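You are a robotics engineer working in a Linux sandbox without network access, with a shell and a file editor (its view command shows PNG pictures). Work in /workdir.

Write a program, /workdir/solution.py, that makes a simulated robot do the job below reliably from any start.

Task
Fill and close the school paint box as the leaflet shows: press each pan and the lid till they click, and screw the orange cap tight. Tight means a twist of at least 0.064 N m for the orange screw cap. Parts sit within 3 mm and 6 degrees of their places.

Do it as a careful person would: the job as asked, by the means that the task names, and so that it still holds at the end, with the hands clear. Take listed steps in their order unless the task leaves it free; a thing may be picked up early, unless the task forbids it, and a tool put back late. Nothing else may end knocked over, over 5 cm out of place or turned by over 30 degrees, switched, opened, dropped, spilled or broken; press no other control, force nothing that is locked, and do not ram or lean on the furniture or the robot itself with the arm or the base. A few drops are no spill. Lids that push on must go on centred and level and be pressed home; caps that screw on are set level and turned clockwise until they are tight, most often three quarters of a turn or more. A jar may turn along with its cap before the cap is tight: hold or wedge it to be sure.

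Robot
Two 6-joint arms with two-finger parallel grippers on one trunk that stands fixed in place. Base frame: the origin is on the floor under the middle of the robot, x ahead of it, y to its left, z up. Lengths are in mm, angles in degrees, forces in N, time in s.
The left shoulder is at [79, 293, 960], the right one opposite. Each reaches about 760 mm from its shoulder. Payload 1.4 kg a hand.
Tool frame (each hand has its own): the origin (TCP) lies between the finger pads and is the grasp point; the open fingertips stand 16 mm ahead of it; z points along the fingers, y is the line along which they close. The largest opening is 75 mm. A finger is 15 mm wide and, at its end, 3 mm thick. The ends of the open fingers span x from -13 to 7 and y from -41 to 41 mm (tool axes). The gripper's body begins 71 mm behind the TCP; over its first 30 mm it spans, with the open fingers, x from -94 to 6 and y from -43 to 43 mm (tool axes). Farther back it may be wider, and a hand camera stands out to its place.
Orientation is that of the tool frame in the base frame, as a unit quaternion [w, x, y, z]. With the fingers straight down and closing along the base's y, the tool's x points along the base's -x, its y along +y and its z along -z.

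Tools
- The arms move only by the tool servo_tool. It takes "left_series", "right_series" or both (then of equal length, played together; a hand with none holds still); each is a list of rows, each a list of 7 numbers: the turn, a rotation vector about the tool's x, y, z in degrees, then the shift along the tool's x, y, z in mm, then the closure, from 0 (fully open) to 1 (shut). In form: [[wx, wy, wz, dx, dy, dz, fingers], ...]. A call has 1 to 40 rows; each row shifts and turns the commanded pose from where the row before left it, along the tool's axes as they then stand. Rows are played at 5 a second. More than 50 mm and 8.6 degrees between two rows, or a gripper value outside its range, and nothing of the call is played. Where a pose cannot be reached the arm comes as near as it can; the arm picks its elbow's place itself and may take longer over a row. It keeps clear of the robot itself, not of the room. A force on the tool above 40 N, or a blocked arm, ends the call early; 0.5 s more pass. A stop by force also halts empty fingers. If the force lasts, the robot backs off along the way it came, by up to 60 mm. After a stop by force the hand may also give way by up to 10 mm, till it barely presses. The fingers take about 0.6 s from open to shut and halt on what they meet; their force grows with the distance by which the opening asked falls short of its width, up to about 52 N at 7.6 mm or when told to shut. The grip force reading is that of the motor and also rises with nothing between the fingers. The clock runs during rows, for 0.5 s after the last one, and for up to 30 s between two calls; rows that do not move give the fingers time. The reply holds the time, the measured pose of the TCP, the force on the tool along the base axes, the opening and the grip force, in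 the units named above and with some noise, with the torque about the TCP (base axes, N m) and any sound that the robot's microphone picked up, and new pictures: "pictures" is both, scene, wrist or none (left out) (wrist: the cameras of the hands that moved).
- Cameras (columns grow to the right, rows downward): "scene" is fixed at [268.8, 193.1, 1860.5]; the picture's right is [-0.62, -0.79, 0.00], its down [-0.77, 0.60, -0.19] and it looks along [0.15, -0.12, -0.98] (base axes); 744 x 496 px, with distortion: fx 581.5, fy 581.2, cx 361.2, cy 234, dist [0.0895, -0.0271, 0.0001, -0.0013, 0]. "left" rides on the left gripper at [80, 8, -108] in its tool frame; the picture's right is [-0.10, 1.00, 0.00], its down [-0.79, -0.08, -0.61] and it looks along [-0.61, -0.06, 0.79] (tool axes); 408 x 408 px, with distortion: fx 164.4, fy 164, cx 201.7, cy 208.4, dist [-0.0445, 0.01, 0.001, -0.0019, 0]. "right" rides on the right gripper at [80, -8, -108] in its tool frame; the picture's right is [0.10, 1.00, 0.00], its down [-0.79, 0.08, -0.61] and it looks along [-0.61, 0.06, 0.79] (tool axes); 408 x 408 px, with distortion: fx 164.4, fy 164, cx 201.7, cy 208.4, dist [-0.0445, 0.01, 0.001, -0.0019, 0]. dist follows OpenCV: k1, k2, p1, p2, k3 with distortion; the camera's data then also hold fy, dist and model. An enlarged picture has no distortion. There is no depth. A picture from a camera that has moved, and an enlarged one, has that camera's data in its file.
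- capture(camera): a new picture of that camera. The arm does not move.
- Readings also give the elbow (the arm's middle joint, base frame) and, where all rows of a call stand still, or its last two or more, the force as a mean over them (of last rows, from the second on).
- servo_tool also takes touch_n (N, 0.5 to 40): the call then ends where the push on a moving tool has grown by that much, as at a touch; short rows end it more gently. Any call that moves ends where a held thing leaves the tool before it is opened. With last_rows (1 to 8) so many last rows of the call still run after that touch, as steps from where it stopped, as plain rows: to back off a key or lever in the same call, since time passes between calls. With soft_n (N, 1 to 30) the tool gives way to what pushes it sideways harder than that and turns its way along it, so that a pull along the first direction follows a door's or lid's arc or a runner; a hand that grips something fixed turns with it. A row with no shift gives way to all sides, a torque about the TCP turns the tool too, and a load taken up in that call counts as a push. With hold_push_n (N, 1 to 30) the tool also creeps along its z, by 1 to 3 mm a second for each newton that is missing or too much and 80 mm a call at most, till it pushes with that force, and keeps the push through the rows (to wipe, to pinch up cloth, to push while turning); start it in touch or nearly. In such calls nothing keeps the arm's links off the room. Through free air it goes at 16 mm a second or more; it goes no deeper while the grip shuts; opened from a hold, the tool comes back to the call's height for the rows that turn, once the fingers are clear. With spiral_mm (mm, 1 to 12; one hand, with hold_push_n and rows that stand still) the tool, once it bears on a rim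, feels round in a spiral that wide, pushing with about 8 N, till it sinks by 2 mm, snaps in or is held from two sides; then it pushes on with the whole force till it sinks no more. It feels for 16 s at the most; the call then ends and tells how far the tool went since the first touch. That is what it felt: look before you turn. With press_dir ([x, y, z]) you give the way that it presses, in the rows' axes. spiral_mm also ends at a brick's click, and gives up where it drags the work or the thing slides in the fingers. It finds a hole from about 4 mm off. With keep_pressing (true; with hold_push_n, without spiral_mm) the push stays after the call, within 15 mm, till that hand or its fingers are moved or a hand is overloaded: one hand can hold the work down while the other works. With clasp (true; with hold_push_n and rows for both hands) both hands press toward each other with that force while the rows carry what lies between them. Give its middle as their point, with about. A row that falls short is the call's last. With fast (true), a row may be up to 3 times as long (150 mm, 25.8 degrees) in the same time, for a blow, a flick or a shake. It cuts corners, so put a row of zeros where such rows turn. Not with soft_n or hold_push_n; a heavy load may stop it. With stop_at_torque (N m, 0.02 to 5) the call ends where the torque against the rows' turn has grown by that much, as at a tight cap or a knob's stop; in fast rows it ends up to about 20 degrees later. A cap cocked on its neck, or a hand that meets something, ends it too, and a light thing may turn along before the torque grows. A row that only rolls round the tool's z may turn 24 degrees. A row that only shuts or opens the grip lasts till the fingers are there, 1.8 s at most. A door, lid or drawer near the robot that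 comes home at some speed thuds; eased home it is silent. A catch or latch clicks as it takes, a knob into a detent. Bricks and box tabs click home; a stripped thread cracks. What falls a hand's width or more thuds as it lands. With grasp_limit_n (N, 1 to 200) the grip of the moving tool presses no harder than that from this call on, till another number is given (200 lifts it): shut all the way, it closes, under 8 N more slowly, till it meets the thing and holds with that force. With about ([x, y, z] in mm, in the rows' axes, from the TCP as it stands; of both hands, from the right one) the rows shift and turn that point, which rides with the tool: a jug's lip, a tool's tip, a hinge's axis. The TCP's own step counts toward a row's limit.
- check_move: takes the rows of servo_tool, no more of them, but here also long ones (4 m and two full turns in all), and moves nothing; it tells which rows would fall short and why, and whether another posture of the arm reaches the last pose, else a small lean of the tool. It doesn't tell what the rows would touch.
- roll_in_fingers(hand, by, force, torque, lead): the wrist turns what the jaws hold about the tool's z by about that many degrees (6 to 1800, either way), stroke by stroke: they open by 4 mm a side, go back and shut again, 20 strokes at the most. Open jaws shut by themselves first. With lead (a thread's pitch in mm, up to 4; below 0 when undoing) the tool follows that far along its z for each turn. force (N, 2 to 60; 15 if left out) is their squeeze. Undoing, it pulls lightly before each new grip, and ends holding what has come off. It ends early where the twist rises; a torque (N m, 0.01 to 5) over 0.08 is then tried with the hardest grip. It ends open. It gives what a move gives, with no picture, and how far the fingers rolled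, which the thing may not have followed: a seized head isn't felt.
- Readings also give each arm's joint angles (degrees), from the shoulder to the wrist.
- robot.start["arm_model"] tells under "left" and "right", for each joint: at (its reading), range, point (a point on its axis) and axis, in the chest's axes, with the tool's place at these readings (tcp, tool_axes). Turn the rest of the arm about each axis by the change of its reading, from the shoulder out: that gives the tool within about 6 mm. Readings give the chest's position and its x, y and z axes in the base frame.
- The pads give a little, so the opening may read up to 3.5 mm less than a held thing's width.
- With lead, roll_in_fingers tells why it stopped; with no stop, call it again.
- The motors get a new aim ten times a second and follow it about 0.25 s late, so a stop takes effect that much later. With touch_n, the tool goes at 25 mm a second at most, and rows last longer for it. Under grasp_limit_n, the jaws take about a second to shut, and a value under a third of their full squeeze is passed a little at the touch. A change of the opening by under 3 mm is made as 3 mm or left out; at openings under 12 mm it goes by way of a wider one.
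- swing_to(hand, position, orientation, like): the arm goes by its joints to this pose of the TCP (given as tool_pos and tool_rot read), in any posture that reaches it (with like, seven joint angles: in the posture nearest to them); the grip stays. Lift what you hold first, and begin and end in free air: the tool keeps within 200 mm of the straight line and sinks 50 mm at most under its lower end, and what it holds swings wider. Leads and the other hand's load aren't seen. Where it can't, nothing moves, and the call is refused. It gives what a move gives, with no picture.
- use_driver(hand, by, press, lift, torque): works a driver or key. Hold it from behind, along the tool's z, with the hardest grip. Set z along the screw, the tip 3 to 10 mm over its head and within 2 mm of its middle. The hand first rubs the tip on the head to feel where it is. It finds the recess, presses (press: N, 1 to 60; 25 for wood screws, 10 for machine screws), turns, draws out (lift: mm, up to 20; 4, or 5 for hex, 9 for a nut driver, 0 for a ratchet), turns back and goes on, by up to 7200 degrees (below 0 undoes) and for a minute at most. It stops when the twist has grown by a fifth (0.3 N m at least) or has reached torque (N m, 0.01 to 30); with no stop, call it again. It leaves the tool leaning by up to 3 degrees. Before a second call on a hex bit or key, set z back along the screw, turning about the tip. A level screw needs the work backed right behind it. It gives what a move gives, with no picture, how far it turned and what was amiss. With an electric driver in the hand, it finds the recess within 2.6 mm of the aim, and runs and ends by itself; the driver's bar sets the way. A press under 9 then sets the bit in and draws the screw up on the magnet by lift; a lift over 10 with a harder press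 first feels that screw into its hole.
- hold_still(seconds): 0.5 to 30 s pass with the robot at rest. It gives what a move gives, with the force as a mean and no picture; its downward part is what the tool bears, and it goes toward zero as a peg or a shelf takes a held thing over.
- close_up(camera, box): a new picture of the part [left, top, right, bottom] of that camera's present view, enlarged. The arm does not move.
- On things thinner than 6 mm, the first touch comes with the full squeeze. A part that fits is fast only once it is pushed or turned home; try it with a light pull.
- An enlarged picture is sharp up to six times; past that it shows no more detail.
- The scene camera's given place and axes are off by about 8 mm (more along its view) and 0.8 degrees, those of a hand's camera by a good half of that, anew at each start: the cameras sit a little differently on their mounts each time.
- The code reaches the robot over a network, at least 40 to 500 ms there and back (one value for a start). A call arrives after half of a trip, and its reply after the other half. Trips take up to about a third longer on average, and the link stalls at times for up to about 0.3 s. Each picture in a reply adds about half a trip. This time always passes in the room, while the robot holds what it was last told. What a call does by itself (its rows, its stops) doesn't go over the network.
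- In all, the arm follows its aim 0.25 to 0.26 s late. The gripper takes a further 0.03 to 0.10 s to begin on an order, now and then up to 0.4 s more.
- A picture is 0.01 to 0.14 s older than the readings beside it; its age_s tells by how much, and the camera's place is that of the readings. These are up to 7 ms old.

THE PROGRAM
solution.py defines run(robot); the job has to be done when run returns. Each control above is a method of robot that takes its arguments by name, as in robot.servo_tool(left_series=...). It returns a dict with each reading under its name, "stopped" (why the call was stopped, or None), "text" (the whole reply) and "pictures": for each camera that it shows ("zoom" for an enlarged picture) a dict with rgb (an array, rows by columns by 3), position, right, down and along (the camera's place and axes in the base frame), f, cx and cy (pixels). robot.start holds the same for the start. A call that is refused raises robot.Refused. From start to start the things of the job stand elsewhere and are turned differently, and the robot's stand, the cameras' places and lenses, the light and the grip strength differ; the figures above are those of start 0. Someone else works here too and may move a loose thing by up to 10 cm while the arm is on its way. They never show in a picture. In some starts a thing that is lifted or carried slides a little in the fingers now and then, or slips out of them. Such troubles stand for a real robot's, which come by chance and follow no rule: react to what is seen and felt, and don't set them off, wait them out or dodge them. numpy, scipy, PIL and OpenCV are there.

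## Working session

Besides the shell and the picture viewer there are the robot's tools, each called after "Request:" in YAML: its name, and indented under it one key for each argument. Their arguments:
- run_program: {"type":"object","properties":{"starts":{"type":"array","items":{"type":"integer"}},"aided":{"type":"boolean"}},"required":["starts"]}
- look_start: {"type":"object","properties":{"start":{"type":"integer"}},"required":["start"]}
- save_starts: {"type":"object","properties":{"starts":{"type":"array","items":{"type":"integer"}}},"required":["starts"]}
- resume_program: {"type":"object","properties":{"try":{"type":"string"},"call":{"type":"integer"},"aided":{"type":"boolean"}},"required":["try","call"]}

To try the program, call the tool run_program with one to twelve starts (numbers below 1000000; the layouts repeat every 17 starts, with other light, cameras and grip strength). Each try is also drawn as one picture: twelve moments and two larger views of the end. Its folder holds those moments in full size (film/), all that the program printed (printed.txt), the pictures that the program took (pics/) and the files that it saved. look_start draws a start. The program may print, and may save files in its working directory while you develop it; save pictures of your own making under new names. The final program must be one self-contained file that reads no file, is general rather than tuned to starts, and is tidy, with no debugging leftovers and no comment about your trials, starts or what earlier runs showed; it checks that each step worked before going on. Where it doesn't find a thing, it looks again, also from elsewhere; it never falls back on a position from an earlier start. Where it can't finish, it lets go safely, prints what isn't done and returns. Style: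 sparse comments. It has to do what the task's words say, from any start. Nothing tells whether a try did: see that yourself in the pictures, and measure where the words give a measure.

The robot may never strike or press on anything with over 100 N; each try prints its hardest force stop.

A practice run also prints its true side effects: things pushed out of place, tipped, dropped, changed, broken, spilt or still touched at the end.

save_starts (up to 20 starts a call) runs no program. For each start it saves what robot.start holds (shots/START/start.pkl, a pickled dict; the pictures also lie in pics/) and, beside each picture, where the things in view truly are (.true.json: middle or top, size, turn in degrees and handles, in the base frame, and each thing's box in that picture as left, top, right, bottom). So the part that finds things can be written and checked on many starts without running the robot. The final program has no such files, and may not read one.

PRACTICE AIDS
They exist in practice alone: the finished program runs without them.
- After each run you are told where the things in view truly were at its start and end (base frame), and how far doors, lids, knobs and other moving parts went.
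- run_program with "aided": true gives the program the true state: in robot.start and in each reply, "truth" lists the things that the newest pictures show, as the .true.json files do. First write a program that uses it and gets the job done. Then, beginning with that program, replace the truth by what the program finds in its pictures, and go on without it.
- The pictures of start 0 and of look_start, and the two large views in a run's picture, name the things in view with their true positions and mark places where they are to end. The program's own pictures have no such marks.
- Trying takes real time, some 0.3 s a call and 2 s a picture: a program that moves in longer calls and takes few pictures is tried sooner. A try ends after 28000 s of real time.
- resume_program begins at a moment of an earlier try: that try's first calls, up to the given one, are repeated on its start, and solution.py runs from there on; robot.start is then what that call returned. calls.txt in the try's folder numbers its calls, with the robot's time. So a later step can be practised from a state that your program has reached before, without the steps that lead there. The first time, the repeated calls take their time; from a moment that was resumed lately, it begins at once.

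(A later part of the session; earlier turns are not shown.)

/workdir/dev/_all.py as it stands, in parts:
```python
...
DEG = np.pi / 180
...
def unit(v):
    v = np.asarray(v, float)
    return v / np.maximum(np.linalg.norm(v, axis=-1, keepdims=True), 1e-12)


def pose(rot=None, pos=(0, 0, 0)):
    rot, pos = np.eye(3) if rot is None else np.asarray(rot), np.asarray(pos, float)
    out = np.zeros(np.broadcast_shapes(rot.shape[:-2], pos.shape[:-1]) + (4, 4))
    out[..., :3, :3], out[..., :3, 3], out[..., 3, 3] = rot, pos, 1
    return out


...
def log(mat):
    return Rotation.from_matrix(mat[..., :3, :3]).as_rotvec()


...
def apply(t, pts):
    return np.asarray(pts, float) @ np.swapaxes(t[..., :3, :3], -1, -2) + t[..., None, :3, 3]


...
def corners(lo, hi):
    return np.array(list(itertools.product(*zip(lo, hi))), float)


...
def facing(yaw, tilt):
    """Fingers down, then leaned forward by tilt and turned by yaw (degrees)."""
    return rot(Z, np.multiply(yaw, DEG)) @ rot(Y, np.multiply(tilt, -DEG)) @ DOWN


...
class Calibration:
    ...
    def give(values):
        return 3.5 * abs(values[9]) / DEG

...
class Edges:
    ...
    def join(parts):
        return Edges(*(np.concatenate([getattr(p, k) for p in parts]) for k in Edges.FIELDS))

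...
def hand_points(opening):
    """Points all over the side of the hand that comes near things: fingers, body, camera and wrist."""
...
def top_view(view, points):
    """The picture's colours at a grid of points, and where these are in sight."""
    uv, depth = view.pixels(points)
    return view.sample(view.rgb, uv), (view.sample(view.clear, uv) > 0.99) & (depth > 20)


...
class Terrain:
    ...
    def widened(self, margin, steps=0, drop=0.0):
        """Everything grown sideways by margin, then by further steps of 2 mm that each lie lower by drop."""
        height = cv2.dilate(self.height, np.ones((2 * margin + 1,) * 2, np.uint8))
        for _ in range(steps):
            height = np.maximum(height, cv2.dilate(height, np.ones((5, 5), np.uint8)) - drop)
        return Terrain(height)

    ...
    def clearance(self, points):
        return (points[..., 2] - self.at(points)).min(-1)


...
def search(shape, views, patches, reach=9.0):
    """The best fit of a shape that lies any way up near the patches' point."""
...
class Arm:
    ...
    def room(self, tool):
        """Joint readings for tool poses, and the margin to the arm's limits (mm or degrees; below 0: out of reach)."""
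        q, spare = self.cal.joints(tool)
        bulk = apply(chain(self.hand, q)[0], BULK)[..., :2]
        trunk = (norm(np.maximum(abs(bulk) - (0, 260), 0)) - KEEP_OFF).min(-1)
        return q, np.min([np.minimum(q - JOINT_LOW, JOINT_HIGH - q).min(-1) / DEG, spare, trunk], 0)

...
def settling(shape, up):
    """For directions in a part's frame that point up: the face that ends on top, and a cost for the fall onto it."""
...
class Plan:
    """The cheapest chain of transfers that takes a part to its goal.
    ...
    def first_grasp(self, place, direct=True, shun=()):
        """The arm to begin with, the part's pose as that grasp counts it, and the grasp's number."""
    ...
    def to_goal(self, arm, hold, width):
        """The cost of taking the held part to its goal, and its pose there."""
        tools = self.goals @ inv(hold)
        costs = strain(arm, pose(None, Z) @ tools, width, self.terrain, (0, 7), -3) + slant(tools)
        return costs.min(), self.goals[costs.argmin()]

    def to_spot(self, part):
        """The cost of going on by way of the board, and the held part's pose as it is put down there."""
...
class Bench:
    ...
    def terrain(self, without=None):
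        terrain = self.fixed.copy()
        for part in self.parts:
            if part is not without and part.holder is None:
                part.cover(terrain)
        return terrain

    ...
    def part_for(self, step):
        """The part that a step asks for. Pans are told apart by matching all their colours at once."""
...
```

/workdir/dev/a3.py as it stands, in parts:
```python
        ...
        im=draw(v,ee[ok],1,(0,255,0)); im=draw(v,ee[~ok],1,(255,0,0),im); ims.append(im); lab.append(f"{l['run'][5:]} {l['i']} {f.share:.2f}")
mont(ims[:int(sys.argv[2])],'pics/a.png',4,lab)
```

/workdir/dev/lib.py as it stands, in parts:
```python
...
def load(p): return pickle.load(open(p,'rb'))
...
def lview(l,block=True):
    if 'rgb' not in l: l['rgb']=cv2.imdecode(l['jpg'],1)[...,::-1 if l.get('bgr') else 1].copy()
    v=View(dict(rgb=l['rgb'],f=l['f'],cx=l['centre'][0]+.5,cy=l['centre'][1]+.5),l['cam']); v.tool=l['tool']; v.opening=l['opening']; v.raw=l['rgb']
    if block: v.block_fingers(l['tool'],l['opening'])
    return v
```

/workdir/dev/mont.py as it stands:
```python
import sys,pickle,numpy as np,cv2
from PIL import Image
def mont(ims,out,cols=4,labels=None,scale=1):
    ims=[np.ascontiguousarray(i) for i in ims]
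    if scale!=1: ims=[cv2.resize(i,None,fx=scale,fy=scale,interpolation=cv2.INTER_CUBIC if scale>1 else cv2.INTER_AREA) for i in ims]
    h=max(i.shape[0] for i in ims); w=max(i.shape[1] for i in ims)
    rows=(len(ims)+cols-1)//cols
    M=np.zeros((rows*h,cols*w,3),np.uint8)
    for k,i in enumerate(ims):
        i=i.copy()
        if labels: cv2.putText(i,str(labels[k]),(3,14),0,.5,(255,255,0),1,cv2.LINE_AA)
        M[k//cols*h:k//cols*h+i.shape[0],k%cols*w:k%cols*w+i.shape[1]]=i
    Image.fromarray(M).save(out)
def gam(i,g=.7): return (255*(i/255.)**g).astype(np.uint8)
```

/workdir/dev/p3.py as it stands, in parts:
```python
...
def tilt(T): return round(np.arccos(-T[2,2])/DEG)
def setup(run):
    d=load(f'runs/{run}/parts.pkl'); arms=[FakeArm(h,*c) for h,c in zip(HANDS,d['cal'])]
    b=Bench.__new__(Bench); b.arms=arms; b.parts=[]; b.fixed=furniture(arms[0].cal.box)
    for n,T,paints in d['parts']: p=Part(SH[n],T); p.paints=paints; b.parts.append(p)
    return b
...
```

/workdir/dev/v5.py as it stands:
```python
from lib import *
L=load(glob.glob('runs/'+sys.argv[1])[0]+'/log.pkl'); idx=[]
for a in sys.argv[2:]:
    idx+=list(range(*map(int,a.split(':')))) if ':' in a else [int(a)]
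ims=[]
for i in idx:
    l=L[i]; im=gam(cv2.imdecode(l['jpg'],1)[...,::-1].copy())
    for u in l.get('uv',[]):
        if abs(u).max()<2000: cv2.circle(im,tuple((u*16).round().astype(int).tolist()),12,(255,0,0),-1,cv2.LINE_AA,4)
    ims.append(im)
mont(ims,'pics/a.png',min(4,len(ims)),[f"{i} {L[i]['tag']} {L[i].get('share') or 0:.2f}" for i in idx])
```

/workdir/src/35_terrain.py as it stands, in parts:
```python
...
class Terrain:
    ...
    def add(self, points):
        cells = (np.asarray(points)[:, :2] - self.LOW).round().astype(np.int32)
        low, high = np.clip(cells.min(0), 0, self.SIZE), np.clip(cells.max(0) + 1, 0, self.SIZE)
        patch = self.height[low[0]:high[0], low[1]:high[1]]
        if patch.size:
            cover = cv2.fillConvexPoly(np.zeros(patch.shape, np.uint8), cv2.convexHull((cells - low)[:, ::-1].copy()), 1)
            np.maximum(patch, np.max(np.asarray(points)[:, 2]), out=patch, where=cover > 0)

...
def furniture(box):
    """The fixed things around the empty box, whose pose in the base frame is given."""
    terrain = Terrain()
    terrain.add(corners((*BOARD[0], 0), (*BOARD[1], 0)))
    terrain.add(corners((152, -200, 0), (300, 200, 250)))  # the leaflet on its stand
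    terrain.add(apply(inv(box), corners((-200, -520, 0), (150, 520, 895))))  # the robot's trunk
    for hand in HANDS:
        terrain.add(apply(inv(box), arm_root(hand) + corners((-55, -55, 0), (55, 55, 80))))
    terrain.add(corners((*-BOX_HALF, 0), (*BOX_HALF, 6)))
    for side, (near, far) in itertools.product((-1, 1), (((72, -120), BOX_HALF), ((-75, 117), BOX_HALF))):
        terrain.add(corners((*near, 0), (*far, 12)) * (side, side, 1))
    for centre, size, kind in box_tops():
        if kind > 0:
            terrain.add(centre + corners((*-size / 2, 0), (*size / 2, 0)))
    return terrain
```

View /workdir/runs/025_start24/film.png

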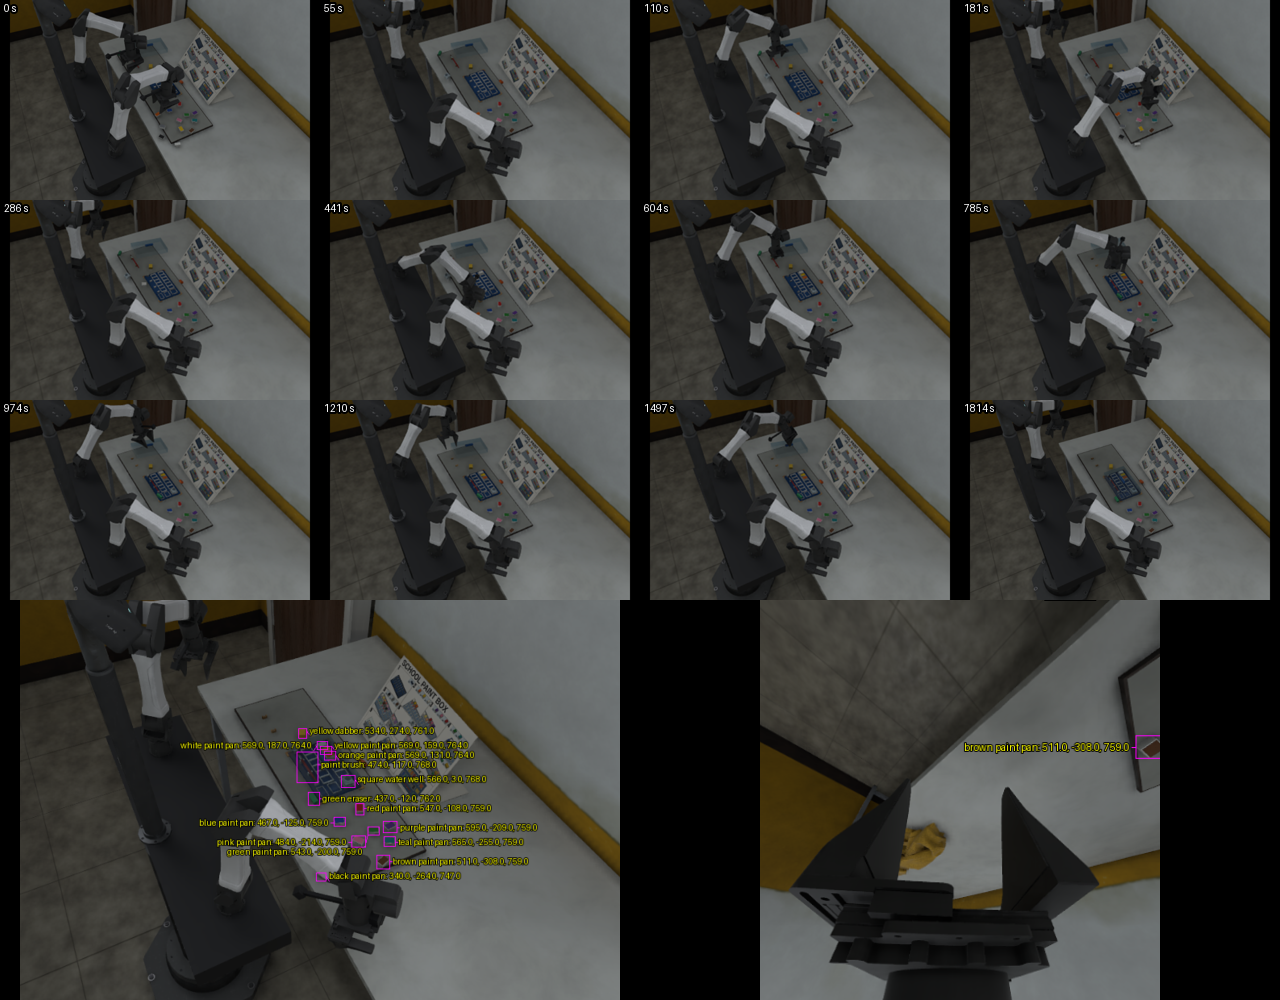

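```bash
cd /workdir && cat > dev/a6.py <<'E'
from lib import *
ims=[];lab=[]
for run in sys.argv[1:]:
    L=load(f'runs/{run}/log.pkl'); V=[]
    def pl(x0,lean,yaw=0,cell=2.,hi=330):
        s,y=np.meshgrid(np.arange(hi,-15,-cell),np.arange(260,-260,-cell),indexing='ij')
        return np.stack([x0+s*np.sin(lean*DEG)+y*yaw*DEG,y,s*np.cos(lean*DEG)],-1)
    for i,l in enumerate(L):
        if l.get('ok') and l['f']<450:
            v=lview(l); v.cam=l['fcam']; rgb,seen=top_view(v,pl(160,25,0,10,200))
            if seen.mean()>.08: V.append((seen.mean(),i,v))
    V=sorted(V,key=lambda x:-x[0])[:14]
    def score(x0,lean,yaw=0):
        P=pl(x0,lean,yaw,2.5,200)[:,30:-30]; G=[];S=[]
        for _,_,v in V:
            rgb,seen=top_view(v,P); g=np.log(rgb.mean(-1)+10); g=cv2.GaussianBlur(g,(0,0),1)-cv2.GaussianBlur(g,(0,0),4); seen=ndimage.binary_erosion(seen,iterations=6); G.append(g*seen); S.append(seen)
        G=np.array(G); S=np.array(S); return (G.sum(0)**2-(G**2).sum(0)).sum()/((G**2).sum(0)*(S.sum(0)-1)).sum()
    best=max((score(x,a),x,a) for x in range(140,200,6) for a in range(0,50,5))
    best=max((score(x,a,w),x,a,w) for x in best[1]+np.arange(-4,5,2) for a in best[2]+np.arange(-3,4,1.5) for w in(-2,0,2))
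    print(run,len(V),[round(v[0],2) for v in V],best)
    P=pl(*best[1:],1.5); A=0;N=0
    for _,_,v in V: rgb,seen=top_view(v,P); A=A+rgb*seen[...,None]; N=N+seen[...,None]
    ims.append(gam((A/np.maximum(N,1)).clip(0,255))); lab.append(run)
mont(ims,'pics/a.png',3,lab)
E
python dev/a6.py 025_start24 025_start30 025_start37 025_start27 025_start32 025_start17
```

```text
025_start24 14 [np.float64(0.72), np.float64(0.65), np.float64(0.56), np.float64(0.46), np.float64(0.46), np.float64(0.46), np.float64(0.4), np.float64(0.36), np.float64(0.36), np.float64(0.33), np.float64(0.33), np.float64(0.33), np.float64(0.32), np.float64(0.32)] (np.float64(0.9248369582356103), np.int64(198), np.float64(32.0), 2)
025_start30 14 [np.float64(0.74), np.float64(0.68), np.float64(0.6), np.float64(0.49), np.float64(0.48), np.float64(0.46), np.float64(0.42), np.float64(0.42), np.float64(0.42), np.float64(0.41), np.float64(0.29), np.float64(0.27), np.float64(0.26), np.float64(0.26)] (np.float64(0.7738146578780196), np.int64(198), np.float64(30.0), 2)
025_start37 14 [np.float64(0.75), np.float64(0.62), np.float64(0.61), np.float64(0.59), np.float64(0.59), np.float64(0.58), np.float64(0.58), np.float64(0.58), np.float64(0.58), np.float64(0.58), np.float64(0.58), np.float64(0.58), np.float64(0.58), np.float64(0.58)] (np.float64(0.8625399578347891), np.int64(194), np.float64(38.5), 0)
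025_start27 14 [np.float64(0.8), np.float64(0.52), np.float64(0.49), np.float64(0.49), np.float64(0.49), np.float64(0.49), np.float64(0.49), np.float64(0.49), np.float64(0.49), np.float64(0.49), np.float64(0.49), np.float64(0.48), np.float64(0.47), np.float64(0.44)] (np.float64(0.8715645435818122), np.int64(198), np.float64(27.0), 2)
025_start32 14 [np.float64(0.55), np.float64(0.49), np.float64(0.37), np.float64(0.25), np.float64(0.19), np.float64(0.18), np.float64(0.17), np.float64(0.17), np.float64(0.16), np.float64(0.16), np.float64(0.16), np.float64(0.12), np.float64(0.11), np.float64(0.11)] (np.float64(0.8971670419115496), np.int64(196), np.float64(32.0), 2)
025_start17 14 [np.float64(0.76), np.float64(0.6), np.float64(0.46), np.float64(0.46), np.float64(0.44), np.float64(0.41), np.float64(0.39), np.float64(0.38), np.float64(0.36), np.float64(0.36), np.float64(0.36), np.float64(0.36), np.float64(0.35), np.float64(0.33)] (np.float64(0.9386845461092295), np.int64(176), np.float64(30.0), 0)
```

View /workdir/pics/a.png

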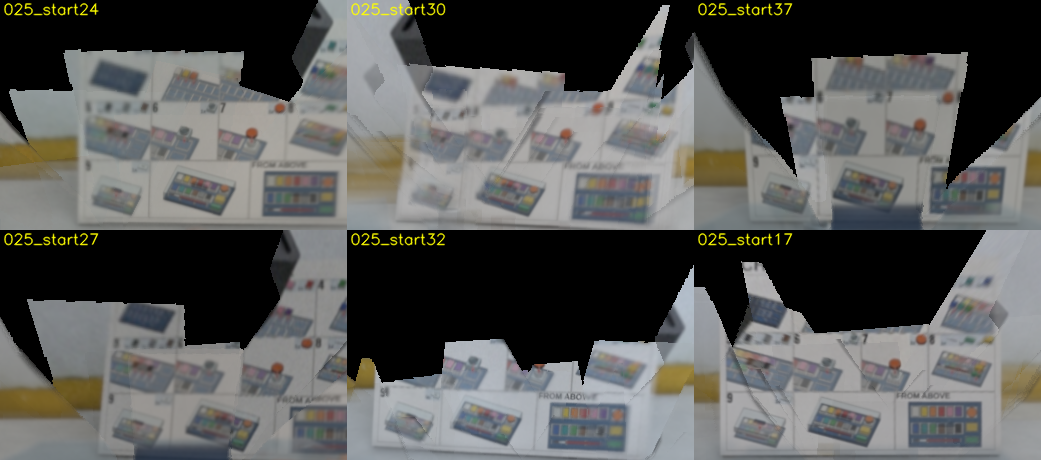

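```bash
cd /workdir && python - <<'E'
s=open('dev/a6.py').read()
s=s.replace("best=max((score(x,a),x,a) for x in range(140,200,6) for a in range(0,50,5))","best=max((score(x,30,w),x,30,w) for x in range(160,250,7) for w in range(-12,13,3))")
s=s.replace("for x in best[1]+np.arange(-4,5,2) for a in best[2]+np.arange(-3,4,1.5) for w in(-2,0,2))","for x in best[1]+np.arange(-4,5,2) for a in (27,30,33) for w in best[3]+np.arange(-2,3))")
s=s.replace("print(run,len(V),[round(v[0],2) for v in V],best)","print(run,np.array(best))").replace("[:14]","[:10]").replace("'pics/a.png',3","'pics/a.png',4").replace("np.arange(hi,-15","np.arange(hi,-45").replace("260,-260","300,-300").replace("P=pl(*best[1:],1.5)","P=pl(*best[1:],1.8,280)")
open('dev/a6.py','w').write(s)
E
python dev/a6.py $(cd runs; ls -d 025_start* | grep -v "start2$")
```

```text
025_start17 [  0.86 177.    30.     0.  ]
025_start18 [  0.88 216.    27.     6.  ]
025_start21 [  0.91 204.    30.    10.  ]
025_start22 [  0.84 172.    27.     0.  ]
025_start24 [  0.9 204.   30.    4. ]
025_start27 [  0.87 170.    33.     0.  ]
025_start29 [  0.55 221.    33.   -12.  ]
025_start30 [  0.84 202.    30.    13.  ]
025_start31 [  0.6 170.   33.   -6. ]
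025_start32 [  0.9 195.   33.    9. ]
025_start37 [  0.82 207.    33.     4.  ]
```

View /workdir/pics/a.png

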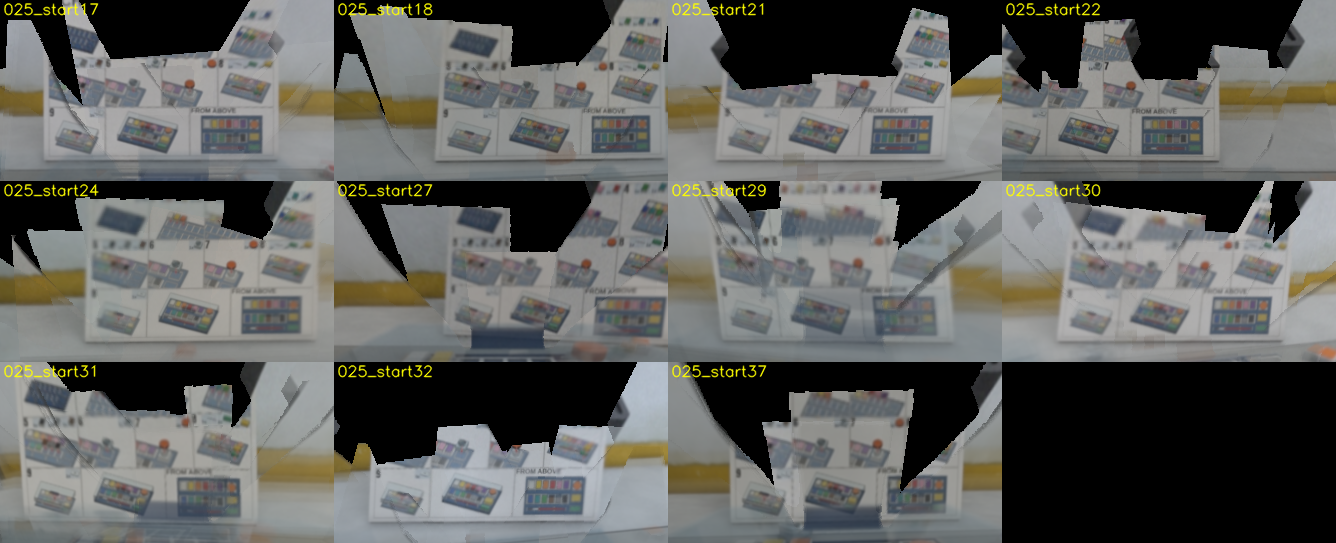

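```bash
cd /workdir && python - <<'E'
def sub(f,a,b,n=1):
    s=open(f).read(); assert s.count(a)>=1,(f,a); open(f,'w').write(s.replace(a,b) if n==0 else s.replace(a,b,n))
sub('src/35_terrain.py','''    terrain.add(corners((152, -200, 0), (300, 200, 250)))  # the leaflet on its stand
''','''    for height in range(0, 300, 10):  # the leaflet leans back on its stand
        terrain.add(corners((150 + height / 2, -320, 0), (320, 320, height + 10)))
''')
E
cat > dev/p4.py <<'E'
from p3 import *
from multiprocessing import Pool
def work(run):
    b=setup(run); out=f'{run} {b.arms[0].cal.box[:2,3].round()}: '; n=0; t0=time.time()
    for s in STEPS:
        p=b.part_for(s); sh=p.shape; out+=f'| {s.name[:3]} '
        for step in range(5):
            plan=Plan(b.arms,b.terrain(p),sh,s.goal); n+=1
            try: a,T,k=plan.first_grasp(p.pose)
            except Failure: out+='FAIL '; break
            G=plan.grasps; H=inv(G.tools[k]); c1,T1=plan.to_goal(a,H,G.widths[k]); p.holder,p.hold,p.width=a,H,G.widths[k]; c2,T2=plan.to_spot(p); p.holder=None
            out+=f'{a.hand[0]}{G.widths[k]:.0f}:{tilt(T@G.tools[k])}>'
            if c1<=c2: out+=f'G{tilt(T1@G.tools[k])}({plan.cost:.0f}) '; break
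            out+=f'{tilt(T2@G.tools[k])}({plan.cost:.0f}) '; f=settling(sh,T2[2,:3])[0]; R=RESTS[f::6]; R=R[np.einsum('ij,rij->r',T2[:3,:3],R).argmax()]; p.pose=pose(R,(*T2[:2,3],sh.half[f%3]))
        p.pose,p.home=s.goal,True
    return out+f' n={n} t={time.time()-t0:.0f}'
if __name__=='__main__':
    with Pool(2) as pool:
        for o in pool.imap(work,sys.argv[1:]): print(o)
E
python dev/p4.py 025_start{27,24,30,37}
```

```text
025_start27 [519. 145.]: | whi r32:0>0(7) l22:15>G15(3) | yel r22:15>8(7) l32:7>G7(3) | ora r32:37>23(10) l32:7>G7(3) | red l22:23>G22(5) | pin r22:15>8(8) l32:15>G15(3) | pur r22:22>15(8) l32:22>G22(4) | blu l22:8>G8(3) | tea r22:1>0(6) l32:0>G0(2) | gre l32:15>G15(3) | bro l22:30>G30(6) | gre r32:0>0(7) l32:7>G7(3) | bla l32:36>G38(6) | wat l34:22>G23(5) | cap l32:23>G22(2) | bru l9:7>G8(0) | era l18:31>G0(4) | dab l26:44>G15(3) | lid l60:35>G38(3)  n=25 t=13
025_start24 [512.  81.]: | whi r32:37>38(9) l22:15>G15(3) | yel r22:1>0(8) l32:15>G15(4) | ora l22:22>G22(5) | red l32:44>G45(9) | pin r22:45>G45(9) | pur r22:38>G38(7) | blu l22:37>G38(6) | tea r32:14>15(7) l32:0>G0(2) | gre r22:7>0(7) l32:7>G7(3) | bro r32:1>0(7) l32:7>G7(3) | gre l22:31>G30(6) | bla r32:28>G30(5) | wat r34:36>G30(8) | cap FAIL | bru l9:0>G0(1) | era l40:15>G15(3) | dab l36:22>G22(3) | lid l12:28>G30(3)  n=23 t=12
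025_start30 [544. -53.]: | whi r22:45>G45(8) | yel r22:38>G38(8) | ora r22:45>G45(9) | red r22:31>G30(6) | pin r22:46>53(14) r22:30>G30(6) | pur r22:31>G30(6) | blu r22:30>G30(6) | tea r22:28>G30(6) | gre r32:30>G30(6) | bro r22:22>G22(5) | gre r32:22>G23(4) | bla r32:14>G15(3) | wat l34:37>38(10) r34:22>G22(5) | cap r32:22>G22(1) | bru l9:16>G15(1) | era r40:24>G23(4) | dab l26:15>15(5) r26:7>G7(1) | lid l60:37>G38(3)  n=21 t=10
025_start37 [560. -15.]: | whi r22:15>8(10) l22:38>G38(6) | yel r22:0>0(11) l22:38>G38(7) | ora r22:45>G45(9) | red r22:45>G45(9) | pin r22:38>G38(9) | pur r22:37>G38(7) | blu r32:30>22(8) l32:22>G22(3) | tea r22:37>G38(8) | gre r22:37>G38(7) | bro r22:30>G30(6) | gre r22:30>G30(6) | bla r32:15>G15(4) | wat FAIL | cap r32:31>G30(2) | bru l9:16>G15(2) | era l18:3>15(6) r18:7>G7(2) | dab l36:14>15(6) r26:7>G7(2) | lid l60:37>G38(3)  n=23 t=10
```

```bash
cd /workdir && for a in "025_start24 cap" "025_start37 water"; do echo "=== $a"; python dev/p3.py $a; done; grep -n "identify.*cap\|identify.*well" runs/025_start24/trace.txt runs/025_start37/trace.txt | head; python - <<'E'
import pickle,numpy as np
np.set_printoptions(precision=0,suppress=True)
d=pickle.load(open('runs/025_start37/parts.pkl','rb'))
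for n,T,p in d['parts']: print(n,T[:3,3],end='; ')
E
```

```text
=== 025_start24 cap
[[  0.1  -0.7   0.7 128.9]
 [  1.    0.2  -0.  -27.6]
 [ -0.1   0.7   0.7   3.1]
 [  0.    0.    0.    1. ]] [511.9  80.5 752. ] [array([-0.1,  0.1, -0.3, -2.3,  1.8, -1.6]), array([-0. ,  0.1, -0. ,  1.3,  1.4, -1. ])]
finish [48 57] onward [720 720] 14
left (39, -8) -1.5 1 [5.0, 23.0, 12.0] [127.0, -4.0, -1.0] 6.8 [-21.  76.  39.  28.   3. -13.]
left (43, -19) -2.4 5 [101.0, 20.0, -99.0] [-1.0, 43.0, 18.0] 6.8 [-17.  75.  42.  23. -14.  -8.]
left (50, -31) -8.8 1 [101.0, -7.0, -99.0] [-1.0, 47.0, 11.0] 6.8 [-13.  79.  39.  21. -32.  -3.]
left (47, -8) -11.6 23 [101.0, 20.0, -99.0] [-12.0, 12.0, 8.0] 7.0 [-22.  69.  56.  10.   5. -12.]
left (47, 3) -11.7 0 [101.0, -20.0, -99.0] [-15.0, -56.0, 8.0] 7.0 [-26.  77.  38.  26.  23. -17.]
left (50, -19) -20.2 32 [101.0, 20.0, -99.0] [-2.0, 38.0, -0.0] 7.0 [-17.  68.  61.   3. -13.  -9.]
right (51, 27) -10.8 -11 [101.0, -20.0, -99.0] [3.0, -115.0, 1.0] 6.8 [26. 91. 14. 25. 17. 19.]
right (50, 14) -11.7 -2 [101.0, 7.0, -99.0] [-13.0, -58.0, 7.0] 7.0 [31. 80. 35. 12. -3. 24.]
right (57, 27) -23.5 8 [101.0, -20.0, -99.0] [6.0, -106.0, -13.0] 7.0 [27. 78. 45. -0. 14. 22.]
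right (54, 3) -31.2 -5 [101.0, -20.0, -99.0] [-14.0, -54.0, -11.0] 7.3 [ 36.  83.  31.  14. -24.  26.]
right (58, 14) -32.0 20 [101.0, 7.0, -99.0] [-13.0, -53.0, -12.0] 7.3 [32. 74. 53. -7. -7. 24.]
right (65, 41) -38.4 8 [101.0, -7.0, -99.0] [10.0, -117.0, -26.0] 7.1 [23. 81. 45. -9. 31. 22.]
=== 025_start37 water
[[  0.7  -0.7   0.  119.7]
 [  0.7   0.7  -0.   57. ]
 [ -0.    0.    1.   12.8]
 [  0.    0.    0.    1. ]] [559.9 -15.  752. ] [array([-0. ,  0.2, -0. , -0.9, -0.8, -3.9]), array([ 0. ,  0.2, -0.1,  2.6, -1.1, -0.2])]
finish [0 8] onward [2208 2208] 14
left (52, -45) -15.4 -8 [101.0, 20.0, -124.0] [14.0, 190.0, 22.0] 10.3 [-18.  84.  25.  23. -21.  21.]
left (59, -45) -21.2 6 [101.0, 20.0, -99.0] [35.0, 168.0, -21.0] 10.8 [-17.  79.  43.   2. -23.  18.]
right (59, 45) -32.9 -8 [101.0, 20.0, -99.0] [2.0, -33.0, -13.0] 10.5 [25. 86. 25.  7. 19. -9.]
runs/025_start24/trace.txt:32:[212|63]   identify [126.2 -26.2   5. ] ('cap', 0.77, array([128.9, -27.6,   3.1]), 44)
runs/025_start24/trace.txt:33:[220|65]   identify [-181.2  177.5    5. ] ('well', 0.65, array([-176.1,  176.8,    8.4]), 22)
runs/025_start24/trace.txt:231:[590|174]   identify [ 34.6 -88.7   6. ] ('well', 0.77, array([ 40.2, -87.6,  17.5]), 1)
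runs/025_start37/trace.txt:32:[228|63]   identify [128.8  47.5   5. ] ('well', 0.68, array([119.7,  57. ,  12.8]), 1)
runs/025_start37/trace.txt:33:[238|65]   identify [-137.5   58.8    5. ] ('cap', 0.95, array([-137.3,   58.3,    6.1]), 1)
runs/025_start37/trace.txt:273:[722|196]   identify [ 39.2 -88.4   6. ] ('well', 0.79, array([ 39. , -88.2,   5.9]), 178)
runs/025_start37/trace.txt:279:[745|204]   identify [127.9  72.8   5. ] ('well', 0.67, array([119.6,  57.5,  12.7]), 2)
runs/025_start37/trace.txt:298:[880|250]   identify [-158.8 -403.8    5. ] ('well', 0.6, array([-141.7, -398.6,    1.5]), 177)
runs/025_start37/trace.txt:313:[998|283]   identify [128.8  50.    5. ] ('well', 0.69, array([118.9,  57.2,  13.1]), 1)
brush [-74. 281.  14.]; lid [ 55. 303.  19.]; pan [  68. -376.    9.]; pan [-152. -367.    9.]; pan [-177. -314.   -3.]; pan [ 107. -302.    8.]; pan [  56. -276.    9.]; pan [ -16. -270.    9.]; pan [ -56. -257.    9.]; pan [ -99. -218.    8.]; pan [  55. -204.    8.]; pan [-147. -186.    8.]; pan [ -51. -178.    8.]; pan [   6. -178.    9.]; well [120.  57.  13.]; cap [-137.   58.    6.]; dabber [-173.  302.    3.]; eraser [-93. 434.   4.]; 
```

```bash
cd /workdir && cat > dev/p5.py <<'E'
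from p3 import *
b=setup('025_start37'); s=STEPS[12]; p=b.part_for(s)
for st in STEPS[:12]: q=b.part_for(st); q.pose,q.home=st.goal,True
ter=b.terrain(p).widened(3); a=b.arms[0]; print(a.cal.values[:6],a.cal.give(a.cal.values))
for name,nip,w in (('body',(0,0,3),34),('neck',(0,0,10),24)):
  for back in (0,6)[:1+(name=='body')]:
    for yaw in (-45,-37,-30,-22,-15,0):
        o=[]
        for t in (40,43,46,49,52,55):
            R=facing(yaw,t); T=pose(R,p.spot+nip-R@NIP-back*unit(R[:,2]*(1,1,0))); o.append(f'{a.room(T)[1]:4.0f}/{ter.clearance(apply(T,hand_points(w+7))):4.0f}')
        print(name,back,yaw,' '.join(o))
E
python dev/p5.py
```

```text
[16.  -1.1 -5.4 -0.   0.  -0. ] 3.311447033513626
body 0 -45  -46/   9  -35/   9  -25/  -0  -14/  -9   -6/ -18    3/ -27
body 0 -37  -40/   9  -29/   9  -18/   9   -9/   9    2/   4   11/  -4
body 0 -30  -37/   9  -26/   9  -13/   8   -4/   0    6/  -8   16/ -16
body 0 -22  -36/   9  -24/   8  -13/  -0   -3/  -8    8/ -16   17/ -24
body 0 -15  -37/   9  -25/   8  -13/  -0   -4/  -8    6/ -16   16/ -24
body 0 0  -46/   9  -35/   8  -24/  -0  -13/  -8   -5/ -16    4/ -24
body 6 -45  -41/   9  -30/   9  -19/  -0  -11/  -9   -1/ -18    9/ -27
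body 6 -37  -35/   9  -23/   9  -12/   9   -2/   9    8/   4   17/  -4
body 6 -30  -31/   9  -20/   9  -10/   8    2/   0   12/  -8   21/ -16
body 6 -22  -30/   9  -18/   8   -8/  -0    3/  -8   14/ -16   23/ -24
body 6 -15  -31/   9  -19/   8   -9/  -0    2/  -8   12/ -16   22/ -24
body 6 0  -40/   9  -29/   9  -18/   9  -10/   2    1/  -6   10/ -14
neck 0 -45  -47/  16  -36/  16  -25/   7  -14/  -2   -6/ -11    3/ -20
neck 0 -37  -41/  16  -29/  16  -18/  16   -9/  16    2/  11   11/   3
neck 0 -30  -38/  16  -26/  16  -13/  15   -4/   7    6/  -1   16/  -9
neck 0 -22  -37/  16  -25/  15  -13/   7   -3/  -1    8/  -9   17/ -17
neck 0 -15  -37/  16  -26/  15  -13/   7   -4/  -1    6/  -9   16/ -17
neck 0 0  -46/  16  -35/  15  -24/   7  -13/  -1   -5/  -9    4/ -17
```

```bash
cd /workdir && python - <<'E'
import glob,re,collections
R=collections.defaultdict(list)
for f in sorted(glob.glob('runs/025_start*/trace.txt')):
    if f.endswith('start2/trace.txt'): continue
    seq=[]
    for l in open(f):
        if '=====' in l: step=l.split('===== ')[1].split(' cpu')[0]; step='pan' if 'pan' in step else step
        m=re.search(r'offset (\w+) \[([^\]]*)\]',l)
        if m:
            v=list(map(float,m[2].split()))
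            if m[1]=='feel_in': seq.append(v[2])
        if 'snap' in l and seq: seq.append('snap')
        if 'pressed' in l and seq: seq.append('P')
        if 'inserted' in l: R[step].append((f[14:16],'' if 'True' in l else 'NO',*seq)); seq=[]
for k,r in R.items(): print(k,'; '.join(' '.join(map(str,x)) for x in r)[:2600],'\n')
E
```

```text
pan 17  -2.5 snap P; 17  -3.6 -1.4 snap P; 17  -0.7 snap P; 18  -1.3 snap P; 18  -0.7 snap P; 18  -1.8 snap P; 21  -3.1 0.0 snap P; 21  -0.8 snap P; 21  -3.2 -1.2 snap P; 22  -1.7 snap P; 22  -0.8 snap P; 22  -1.4 snap P; 24  -8.6 -8.7 -8.6 -8.6 -8.6 -7.0 -6.6 -2.1 snap P; 24  -1.0 snap P; 24  -1.1 snap P; 27  -1.3 snap P; 27  -1.9 snap P; 29  -1.0 snap P; 29  -1.4 snap P; 29 NO -1.1 P -1.2 P -1.1 P; 29  -0.8 snap P; 30  -2.7 P -1.3 snap P; 30  -5.2 -1.8 snap P; 30 NO -0.9 P -0.9 P -0.8 P; 30  -1.3 snap P; 31  -0.5 P -0.6 snap P; 31  -1.6 snap P; 31  -1.3 snap P; 32  -1.7 snap P; 32  -4.8 -1.2 snap P; 32  -1.4 snap P; 37  -1.6 snap P; 37 NO -0.9 P -1.0 P -1.0 P; 37  -1.5 snap P; 37  -0.8 P -0.8 snap P 

water well 17  -1.1; 18  -0.2; 21  -1.0; 22  -1.1; 24  -0.8; 27  -0.1; 29  0.0; 31  -0.3; 32  -7.7 -2.9 

cap 17  -0.6; 18  -0.6; 21  0.2; 22  -0.3; 27  -2.4; 29  -1.1; 31  -0.6; 32  0.4 

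brush 17  0.2; 18  0.1; 21  1.1; 22  -1.7; 24  0.2; 27  -0.4; 27  0.9; 29  -0.8; 29  -1.8; 30  2.5 -0.5; 31  -0.7; 32  -0.3; 37  0.6 -1.7 

eraser 17  0.4; 18  0.6; 21  0.4; 22  0.8; 22 NO -11.0 -10.9 -10.9 -10.9 -10.9 -10.9 -10.9; 22  -0.7; 24  -3.6 -3.7 -4.2 -3.9 -5.3 -1.8; 27  -4.4 -1.7; 29  -0.0; 29  -1.6; 30  -0.9; 31  0.2; 32  -0.3 

lid 17  -4.3 -4.1 -2.2 snap P; 18  -5.3 -5.2 -2.5 snap P; 21  -1.7 snap P; 22  -2.1 snap P; 24  -13.4 -13.8 -14.7 -15.2 -15.3 -15.5 -15.3 -7.6 -7.6 -7.6 -7.6 -7.5 -7.0 -6.8 -4.7 -5.9 -5.6 -5.2 -6.4 -7.1 -5.1 -6.9 -7.1 -5.7 -5.6 -7.0 -6.6 -6.9 -6.5 -5.5 -6.1 -27.1 -88.2 -5.2 -3.1 -3.1 -3.0 snap P; 27  -6.3 -5.5 -5.2 -5.3 -5.4 -5.4 -2.8 snap P; 29  -5.8 -5.6 -5.3 -5.1 -4.9 -4.9 -4.8 -6.8 -6.3 -3.8 -3.6 -6.4 -3.9 -6.1 -11.2 -28.1 -82.5 -231.5 -319.3 -359.4 -366.0 -6.1 -3.4 -5.7 -4.5 -6.0 -5.6 -4.6 -6.8 -6.7 -5.0 -4.9 -4.1 -4.0 -6.4 -9.5 -25.2 -74.4 -218.6 -313.1 -357.2 -372.3 -3.1 -5.8 -3.0 -3.1 -5.7 -5.6 -4.5 -3.6 -6.0 -3.2 -3.1 -5.6 -3.1 -5.7 -8.8 -19.9 -56.3 -166.4 -6.6 -4.2 -3.6 -3.4 -5.8 -3.0 snap P; 31  -11.8 -12.0 -10.1 -10.1 -10.0 -10.3 -10.5 -11.3 -11.1 -11.1 -11.0 -10.4 -10.3 -10.2 -10.7 -10.8 -10.6 -7.4 -8.2 -7.8 -7.6 -7.2 -7.5 -5.5 -5.7 -4.5 -4.6 -4.6 -4.7 -5.5 -5.4 -6.7 -4.8 -4.8 -5.5 -13.9 -5.8 -5.5 -4.9 -4.7 -4.7 -4.8 -4.5 -4.6 -4.6 -4.5 -2.9 -2.5 -2.4 -4.3 -1.9 -1.1 snap 1.6; 32  -5.2 -5.3 -2.4 snap P; 37  -6.3 -6.3 -6.4 -6.0 -5.9 -5.9 -3.1 -6.0 -5.7 -2.6 snap P 

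dabber 22  -0.2; 27  -1.0; 30  -1.6; 31 NO -7.0 -6.9 -6.8 -6.8 -6.6 -6.6 -6.4; 31 NO -6.6 -6.6 -6.6 -8.1 -8.0 -8.2 -8.3; 31  -4.7 0.4; 31 NO -13.1 -13.0 -12.8 -12.8 -12.6 -12.5 -12.4; 31  0.2; 32  -0.4 
```

```bash
cd /workdir && awk '/===== white/{p=1} /===== yellow/{p=0} p' runs/025_start24/trace.txt | grep -v " box " | cut -c1-150 | head -70
```

```text
[237|69] ===== white pan cpu 25
[237|69] plan right at [-127.9 -438.    -0.2] w 32.0 tilt 37 cost 8.5 g [-9.1  0.   8.9]
[246|70]    track find<take 0.73 67 [-1.9  0.5  0.6  0.1  0.3  0.3] open 45.9
[249|71]    track find<take 0.8 68 [ 0.4  0.8 -4.3  0.4  0.1  0.1] open 45.9
[255|72]    track find<take 0.75 84 [-0.7 -0.6  3.7  4.   3.9  0.7] open 45.9
[259|73]    track find<take 0.73 65 [ 1.1  0.7 -5.8 -0.  -2.1 -1.1] open 45.6
[262|74]    slid? 0.75 42 [-0.8 -0.1  0.9 -0.7 -6.2  1.1]
[262|74]    hold take 0.57 44 1 [ 0.4 -0.   0.3 -0.1 -0.9  0.2] open 31.3
[262|74]  taken 31.3 paint []
[262|74]  bring put_down [-105.    55.    32.9] tilt 44 up [-0.1 -0.   1. ]
[269|75]    slid? 0.54 45 [-0.4  0.4 -0.6 -0.4 -2.7  0.4]
[269|75]    hold bring 0.55 45 2 [ 0.2 -0.1  0.1 -0.3  1.8  0.5] open 31.3
[275|75]   let_go 48.0 [-0.7 -1.4  1.9] [-1.  5. -1.] at [-113.7   40.9   18.1] yaw 60 w 31.3
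[280|75] plan left at [-103.9   57.8    8.9] w 22.0 tilt 7 cost 8.0 g [ 0.   0.  13.4]
[289|76]    track find<take 0.22 80 [ 4.3  2.3  2.3 -1.   1.4 24.6] open 36.0
[289|77]    track find<take 0.24 81 [ 5.   1.3  1.5 -1.   2.9 24.6] open 36.0
[289|77] ** SETBACK white pan the part is not where it was take transfer fit_in
[291|77]  look_again pan [-103.9   57.8    8.9]
[296|79]   identify [-103.9   57.8    6. ] None
[296|79]  scan 1 ['pan']
[305|83]   identify [-117.6  117.8    5. ] ('pan', 0.72, array([-116.2,  116.7,    9.3]), 0)
[305|83] plan left at [-116.2  116.7    9.3] w 32.0 tilt 15 cost 4.3 g [ 3.   0.  17.5]
[311|84]    track find<take 0.8 84 [-0.3  0.3  0.1  0.9 -0.2 -0.1] open 45.9
[314|85]    track find<take 0.8 84 [-0.1 -1.5 -0.3  0.1 -0.  -0.2] open 45.9
[315|86]    track find<take 0.77 84 [-0.1 -0.3 -0.2  0.1  0.1 -0.1] open 45.9
[319|87]    slid? 0.79 56 [-3.9  0.   5.7 -0.1  9.2  0.2]
[319|87]    hold take 0.62 57 1 [-0.2 -0.2 -0.  -0.  -0.3  0. ] open 31.3
[319|87]  taken 31.3 paint [94. 93. 94.]
[319|87]  bring insert [42.  96.  40.5] tilt 15 up [0. 0. 1.]
[321|88]    slid? 0.76 56 [-3.3  0.4  5.1 -0.1  9.3  0.2]
[321|88]    hold bring 0.59 57 2 [-0.  -0.   0.1 -0.  -0.   0.1] open 31.3
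[324|90]    slid? 0.91 54 [-0.6 -0.   0.4 -0.   8.3 -0. ]
[324|90]    hold offset 0.72 57 3 [ 0.1  0.  -0.2  0.   0.2 -0. ] open 31.3
[324|91]   offset line_up [ 0.9 -1.7  1.   0.1  0.2  0.3] F [-1.2  0.8  0.1]
[327|92]    slid? 0.87 54 [-0.8  0.   0.7 -0.   8.   0. ]
[327|92]    hold offset 0.68 57 4 [ 0.1  0.  -0.1 -0.   0.1 -0. ] open 31.3
[327|93]   offset line_up [-0.4 -1.6 -0.1  0.2  0.3 -0.3] F [-1.3 -0.5  0.4]
[331|94]    slid? 0.88 54 [-0.8  0.   0.7 -0.1  7.9 -0. ]
[331|94]    hold offset 0.72 57 4 [ 0.1 -0.  -0.1 -0.   0.2 -0. ] open 31.3
[331|95]   offset line_up [-0.7 -1.1 -0.8  0.4  0.2 -0.4] F [-1.4  0.3 -0.5]
[334|96]    slid? 0.9 54 [-0.8  0.   0.8 -0.   7.7 -0. ]
[334|96]    hold offset 0.73 56 4 [ 0.  -0.  -0.1 -0.1  0.2 -0.1] open 30.9
[334|97]   offset line_up [-0.6  0.8  0.   0.4 -0.2 -0.1] F [ 0.7 -0.3  0.3]
[340|98]    slid? 0.87 52 [ 3.  -0.3 -6.1 -0.1  5.6 -0. ]
[340|98]    hold offset 0.87 52 1 [ 3.  -0.3 -6.1 -0.1  5.6 -0.1] open 30.9
[340|99]   offset feel_in [-0.7  1.8 -8.6  5.4  0.1 -0. ] F [-1.9  0.7  1.2]
[344|100]    hold offset 0.86 52 2 [ 0.   0.  -0.   0.   0.  -0.1] open 30.9
[344|101]   offset feel_in [-0.6  1.7 -8.7  5.5 -0.1  0.1] F [-5.3 -0.7  1.7]
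[347|102]    hold offset 0.87 52 3 [ 0.   0.  -0.   0.   0.1 -0.1] open 30.9
[347|103]   offset feel_in [-0.7  1.7 -8.6  5.6 -0.2  0.2] F [-1.5 -0.4 -0.2]
[351|104]    hold offset 0.75 52 4 [ 0.   0.   0.  -0.   0.1 -0. ] open 30.9
[351|105]   offset feel_in [-0.6  1.4 -8.6  5.8 -0.   0.3] F [-0.7 -0.4  1.3]
[355|106]    hold offset 0.78 52 4 [ 0.   0.   0.1  0.   0.4 -0.1] open 30.9
[355|107]   offset feel_in [-0.5  1.4 -8.6  6.3  0.3 -0.3] F [-0.9 -0.2 -0.1]
[359|108]    slid? 0.87 53 [-1.  -0.   2.7 -0.   3.3  0. ]
[359|108]    hold offset 0.87 53 1 [-1.  -0.   2.7 -0.   3.3  0. ] open 30.9
[359|109]   offset feel_in [-0.4  0.8 -7.   9.7  0.4  0.3] F [-1.1 -0.1  0.1]
[363|110]    hold offset 0.86 53 2 [-0.   0.  -0.1 -0.  -0.3  0. ] open 30.9
[363|111]   offset feel_in [-0.1  0.8 -6.6  9.5  0.4  0.1] F [-4.9 -0.2  0.6]
[365|112]    slid? 0.79 54 [-2.4  0.2  3.6 -0.  -1.6  0. ]
[365|112]    hold insert 0.79 54 1 [-2.5  0.2  3.6 -0.  -1.7  0.1] open 30.9
[368|113]    slid? 0.69 56 [ 0.6  0.1 -0.6 -0.  -7.4  0.1]
[368|113]    hold offset 0.74 54 2 [-0.1  0.   0.1  0.   0.1 -0. ] open 30.9
[368|114]   offset line_up [ 1.1 -6.2 -3.9 -0.8  0.1  0.1] F [-1.1  0.1  0. ]
[371|115]    slid? 0.72 56 [ 0.6  0.  -0.5  0.  -7.4 -0. ]
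[371|115]    hold offset 0.79 54 3 [-0.1 -0.   0.1  0.   0.1 -0. ] open 30.9
[371|116]   offset line_up [ 0.8 -2.   0.4 -0.4 -0.1  0. ] F [-0.7 -0.9  0.4]
[374|117]    hold offset 0.85 54 4 [-0.  -0.   0.1 -0.   0.1 -0. ] open 30.9
[374|118]   offset line_up [-0.1  0.5  0.4  0.   0.1 -0.1] F [ 0.  -0.8 -0.2]
[377|119]    hold offset 0.89 42 4 [ 0.   0.  -0.  -0.   0.2 -0. ] open 30.9
```

```bash
cd /workdir && python dev/v5.py 025_start24 86 87 90 96 98 108 112 117
```

```text
(no output)
```

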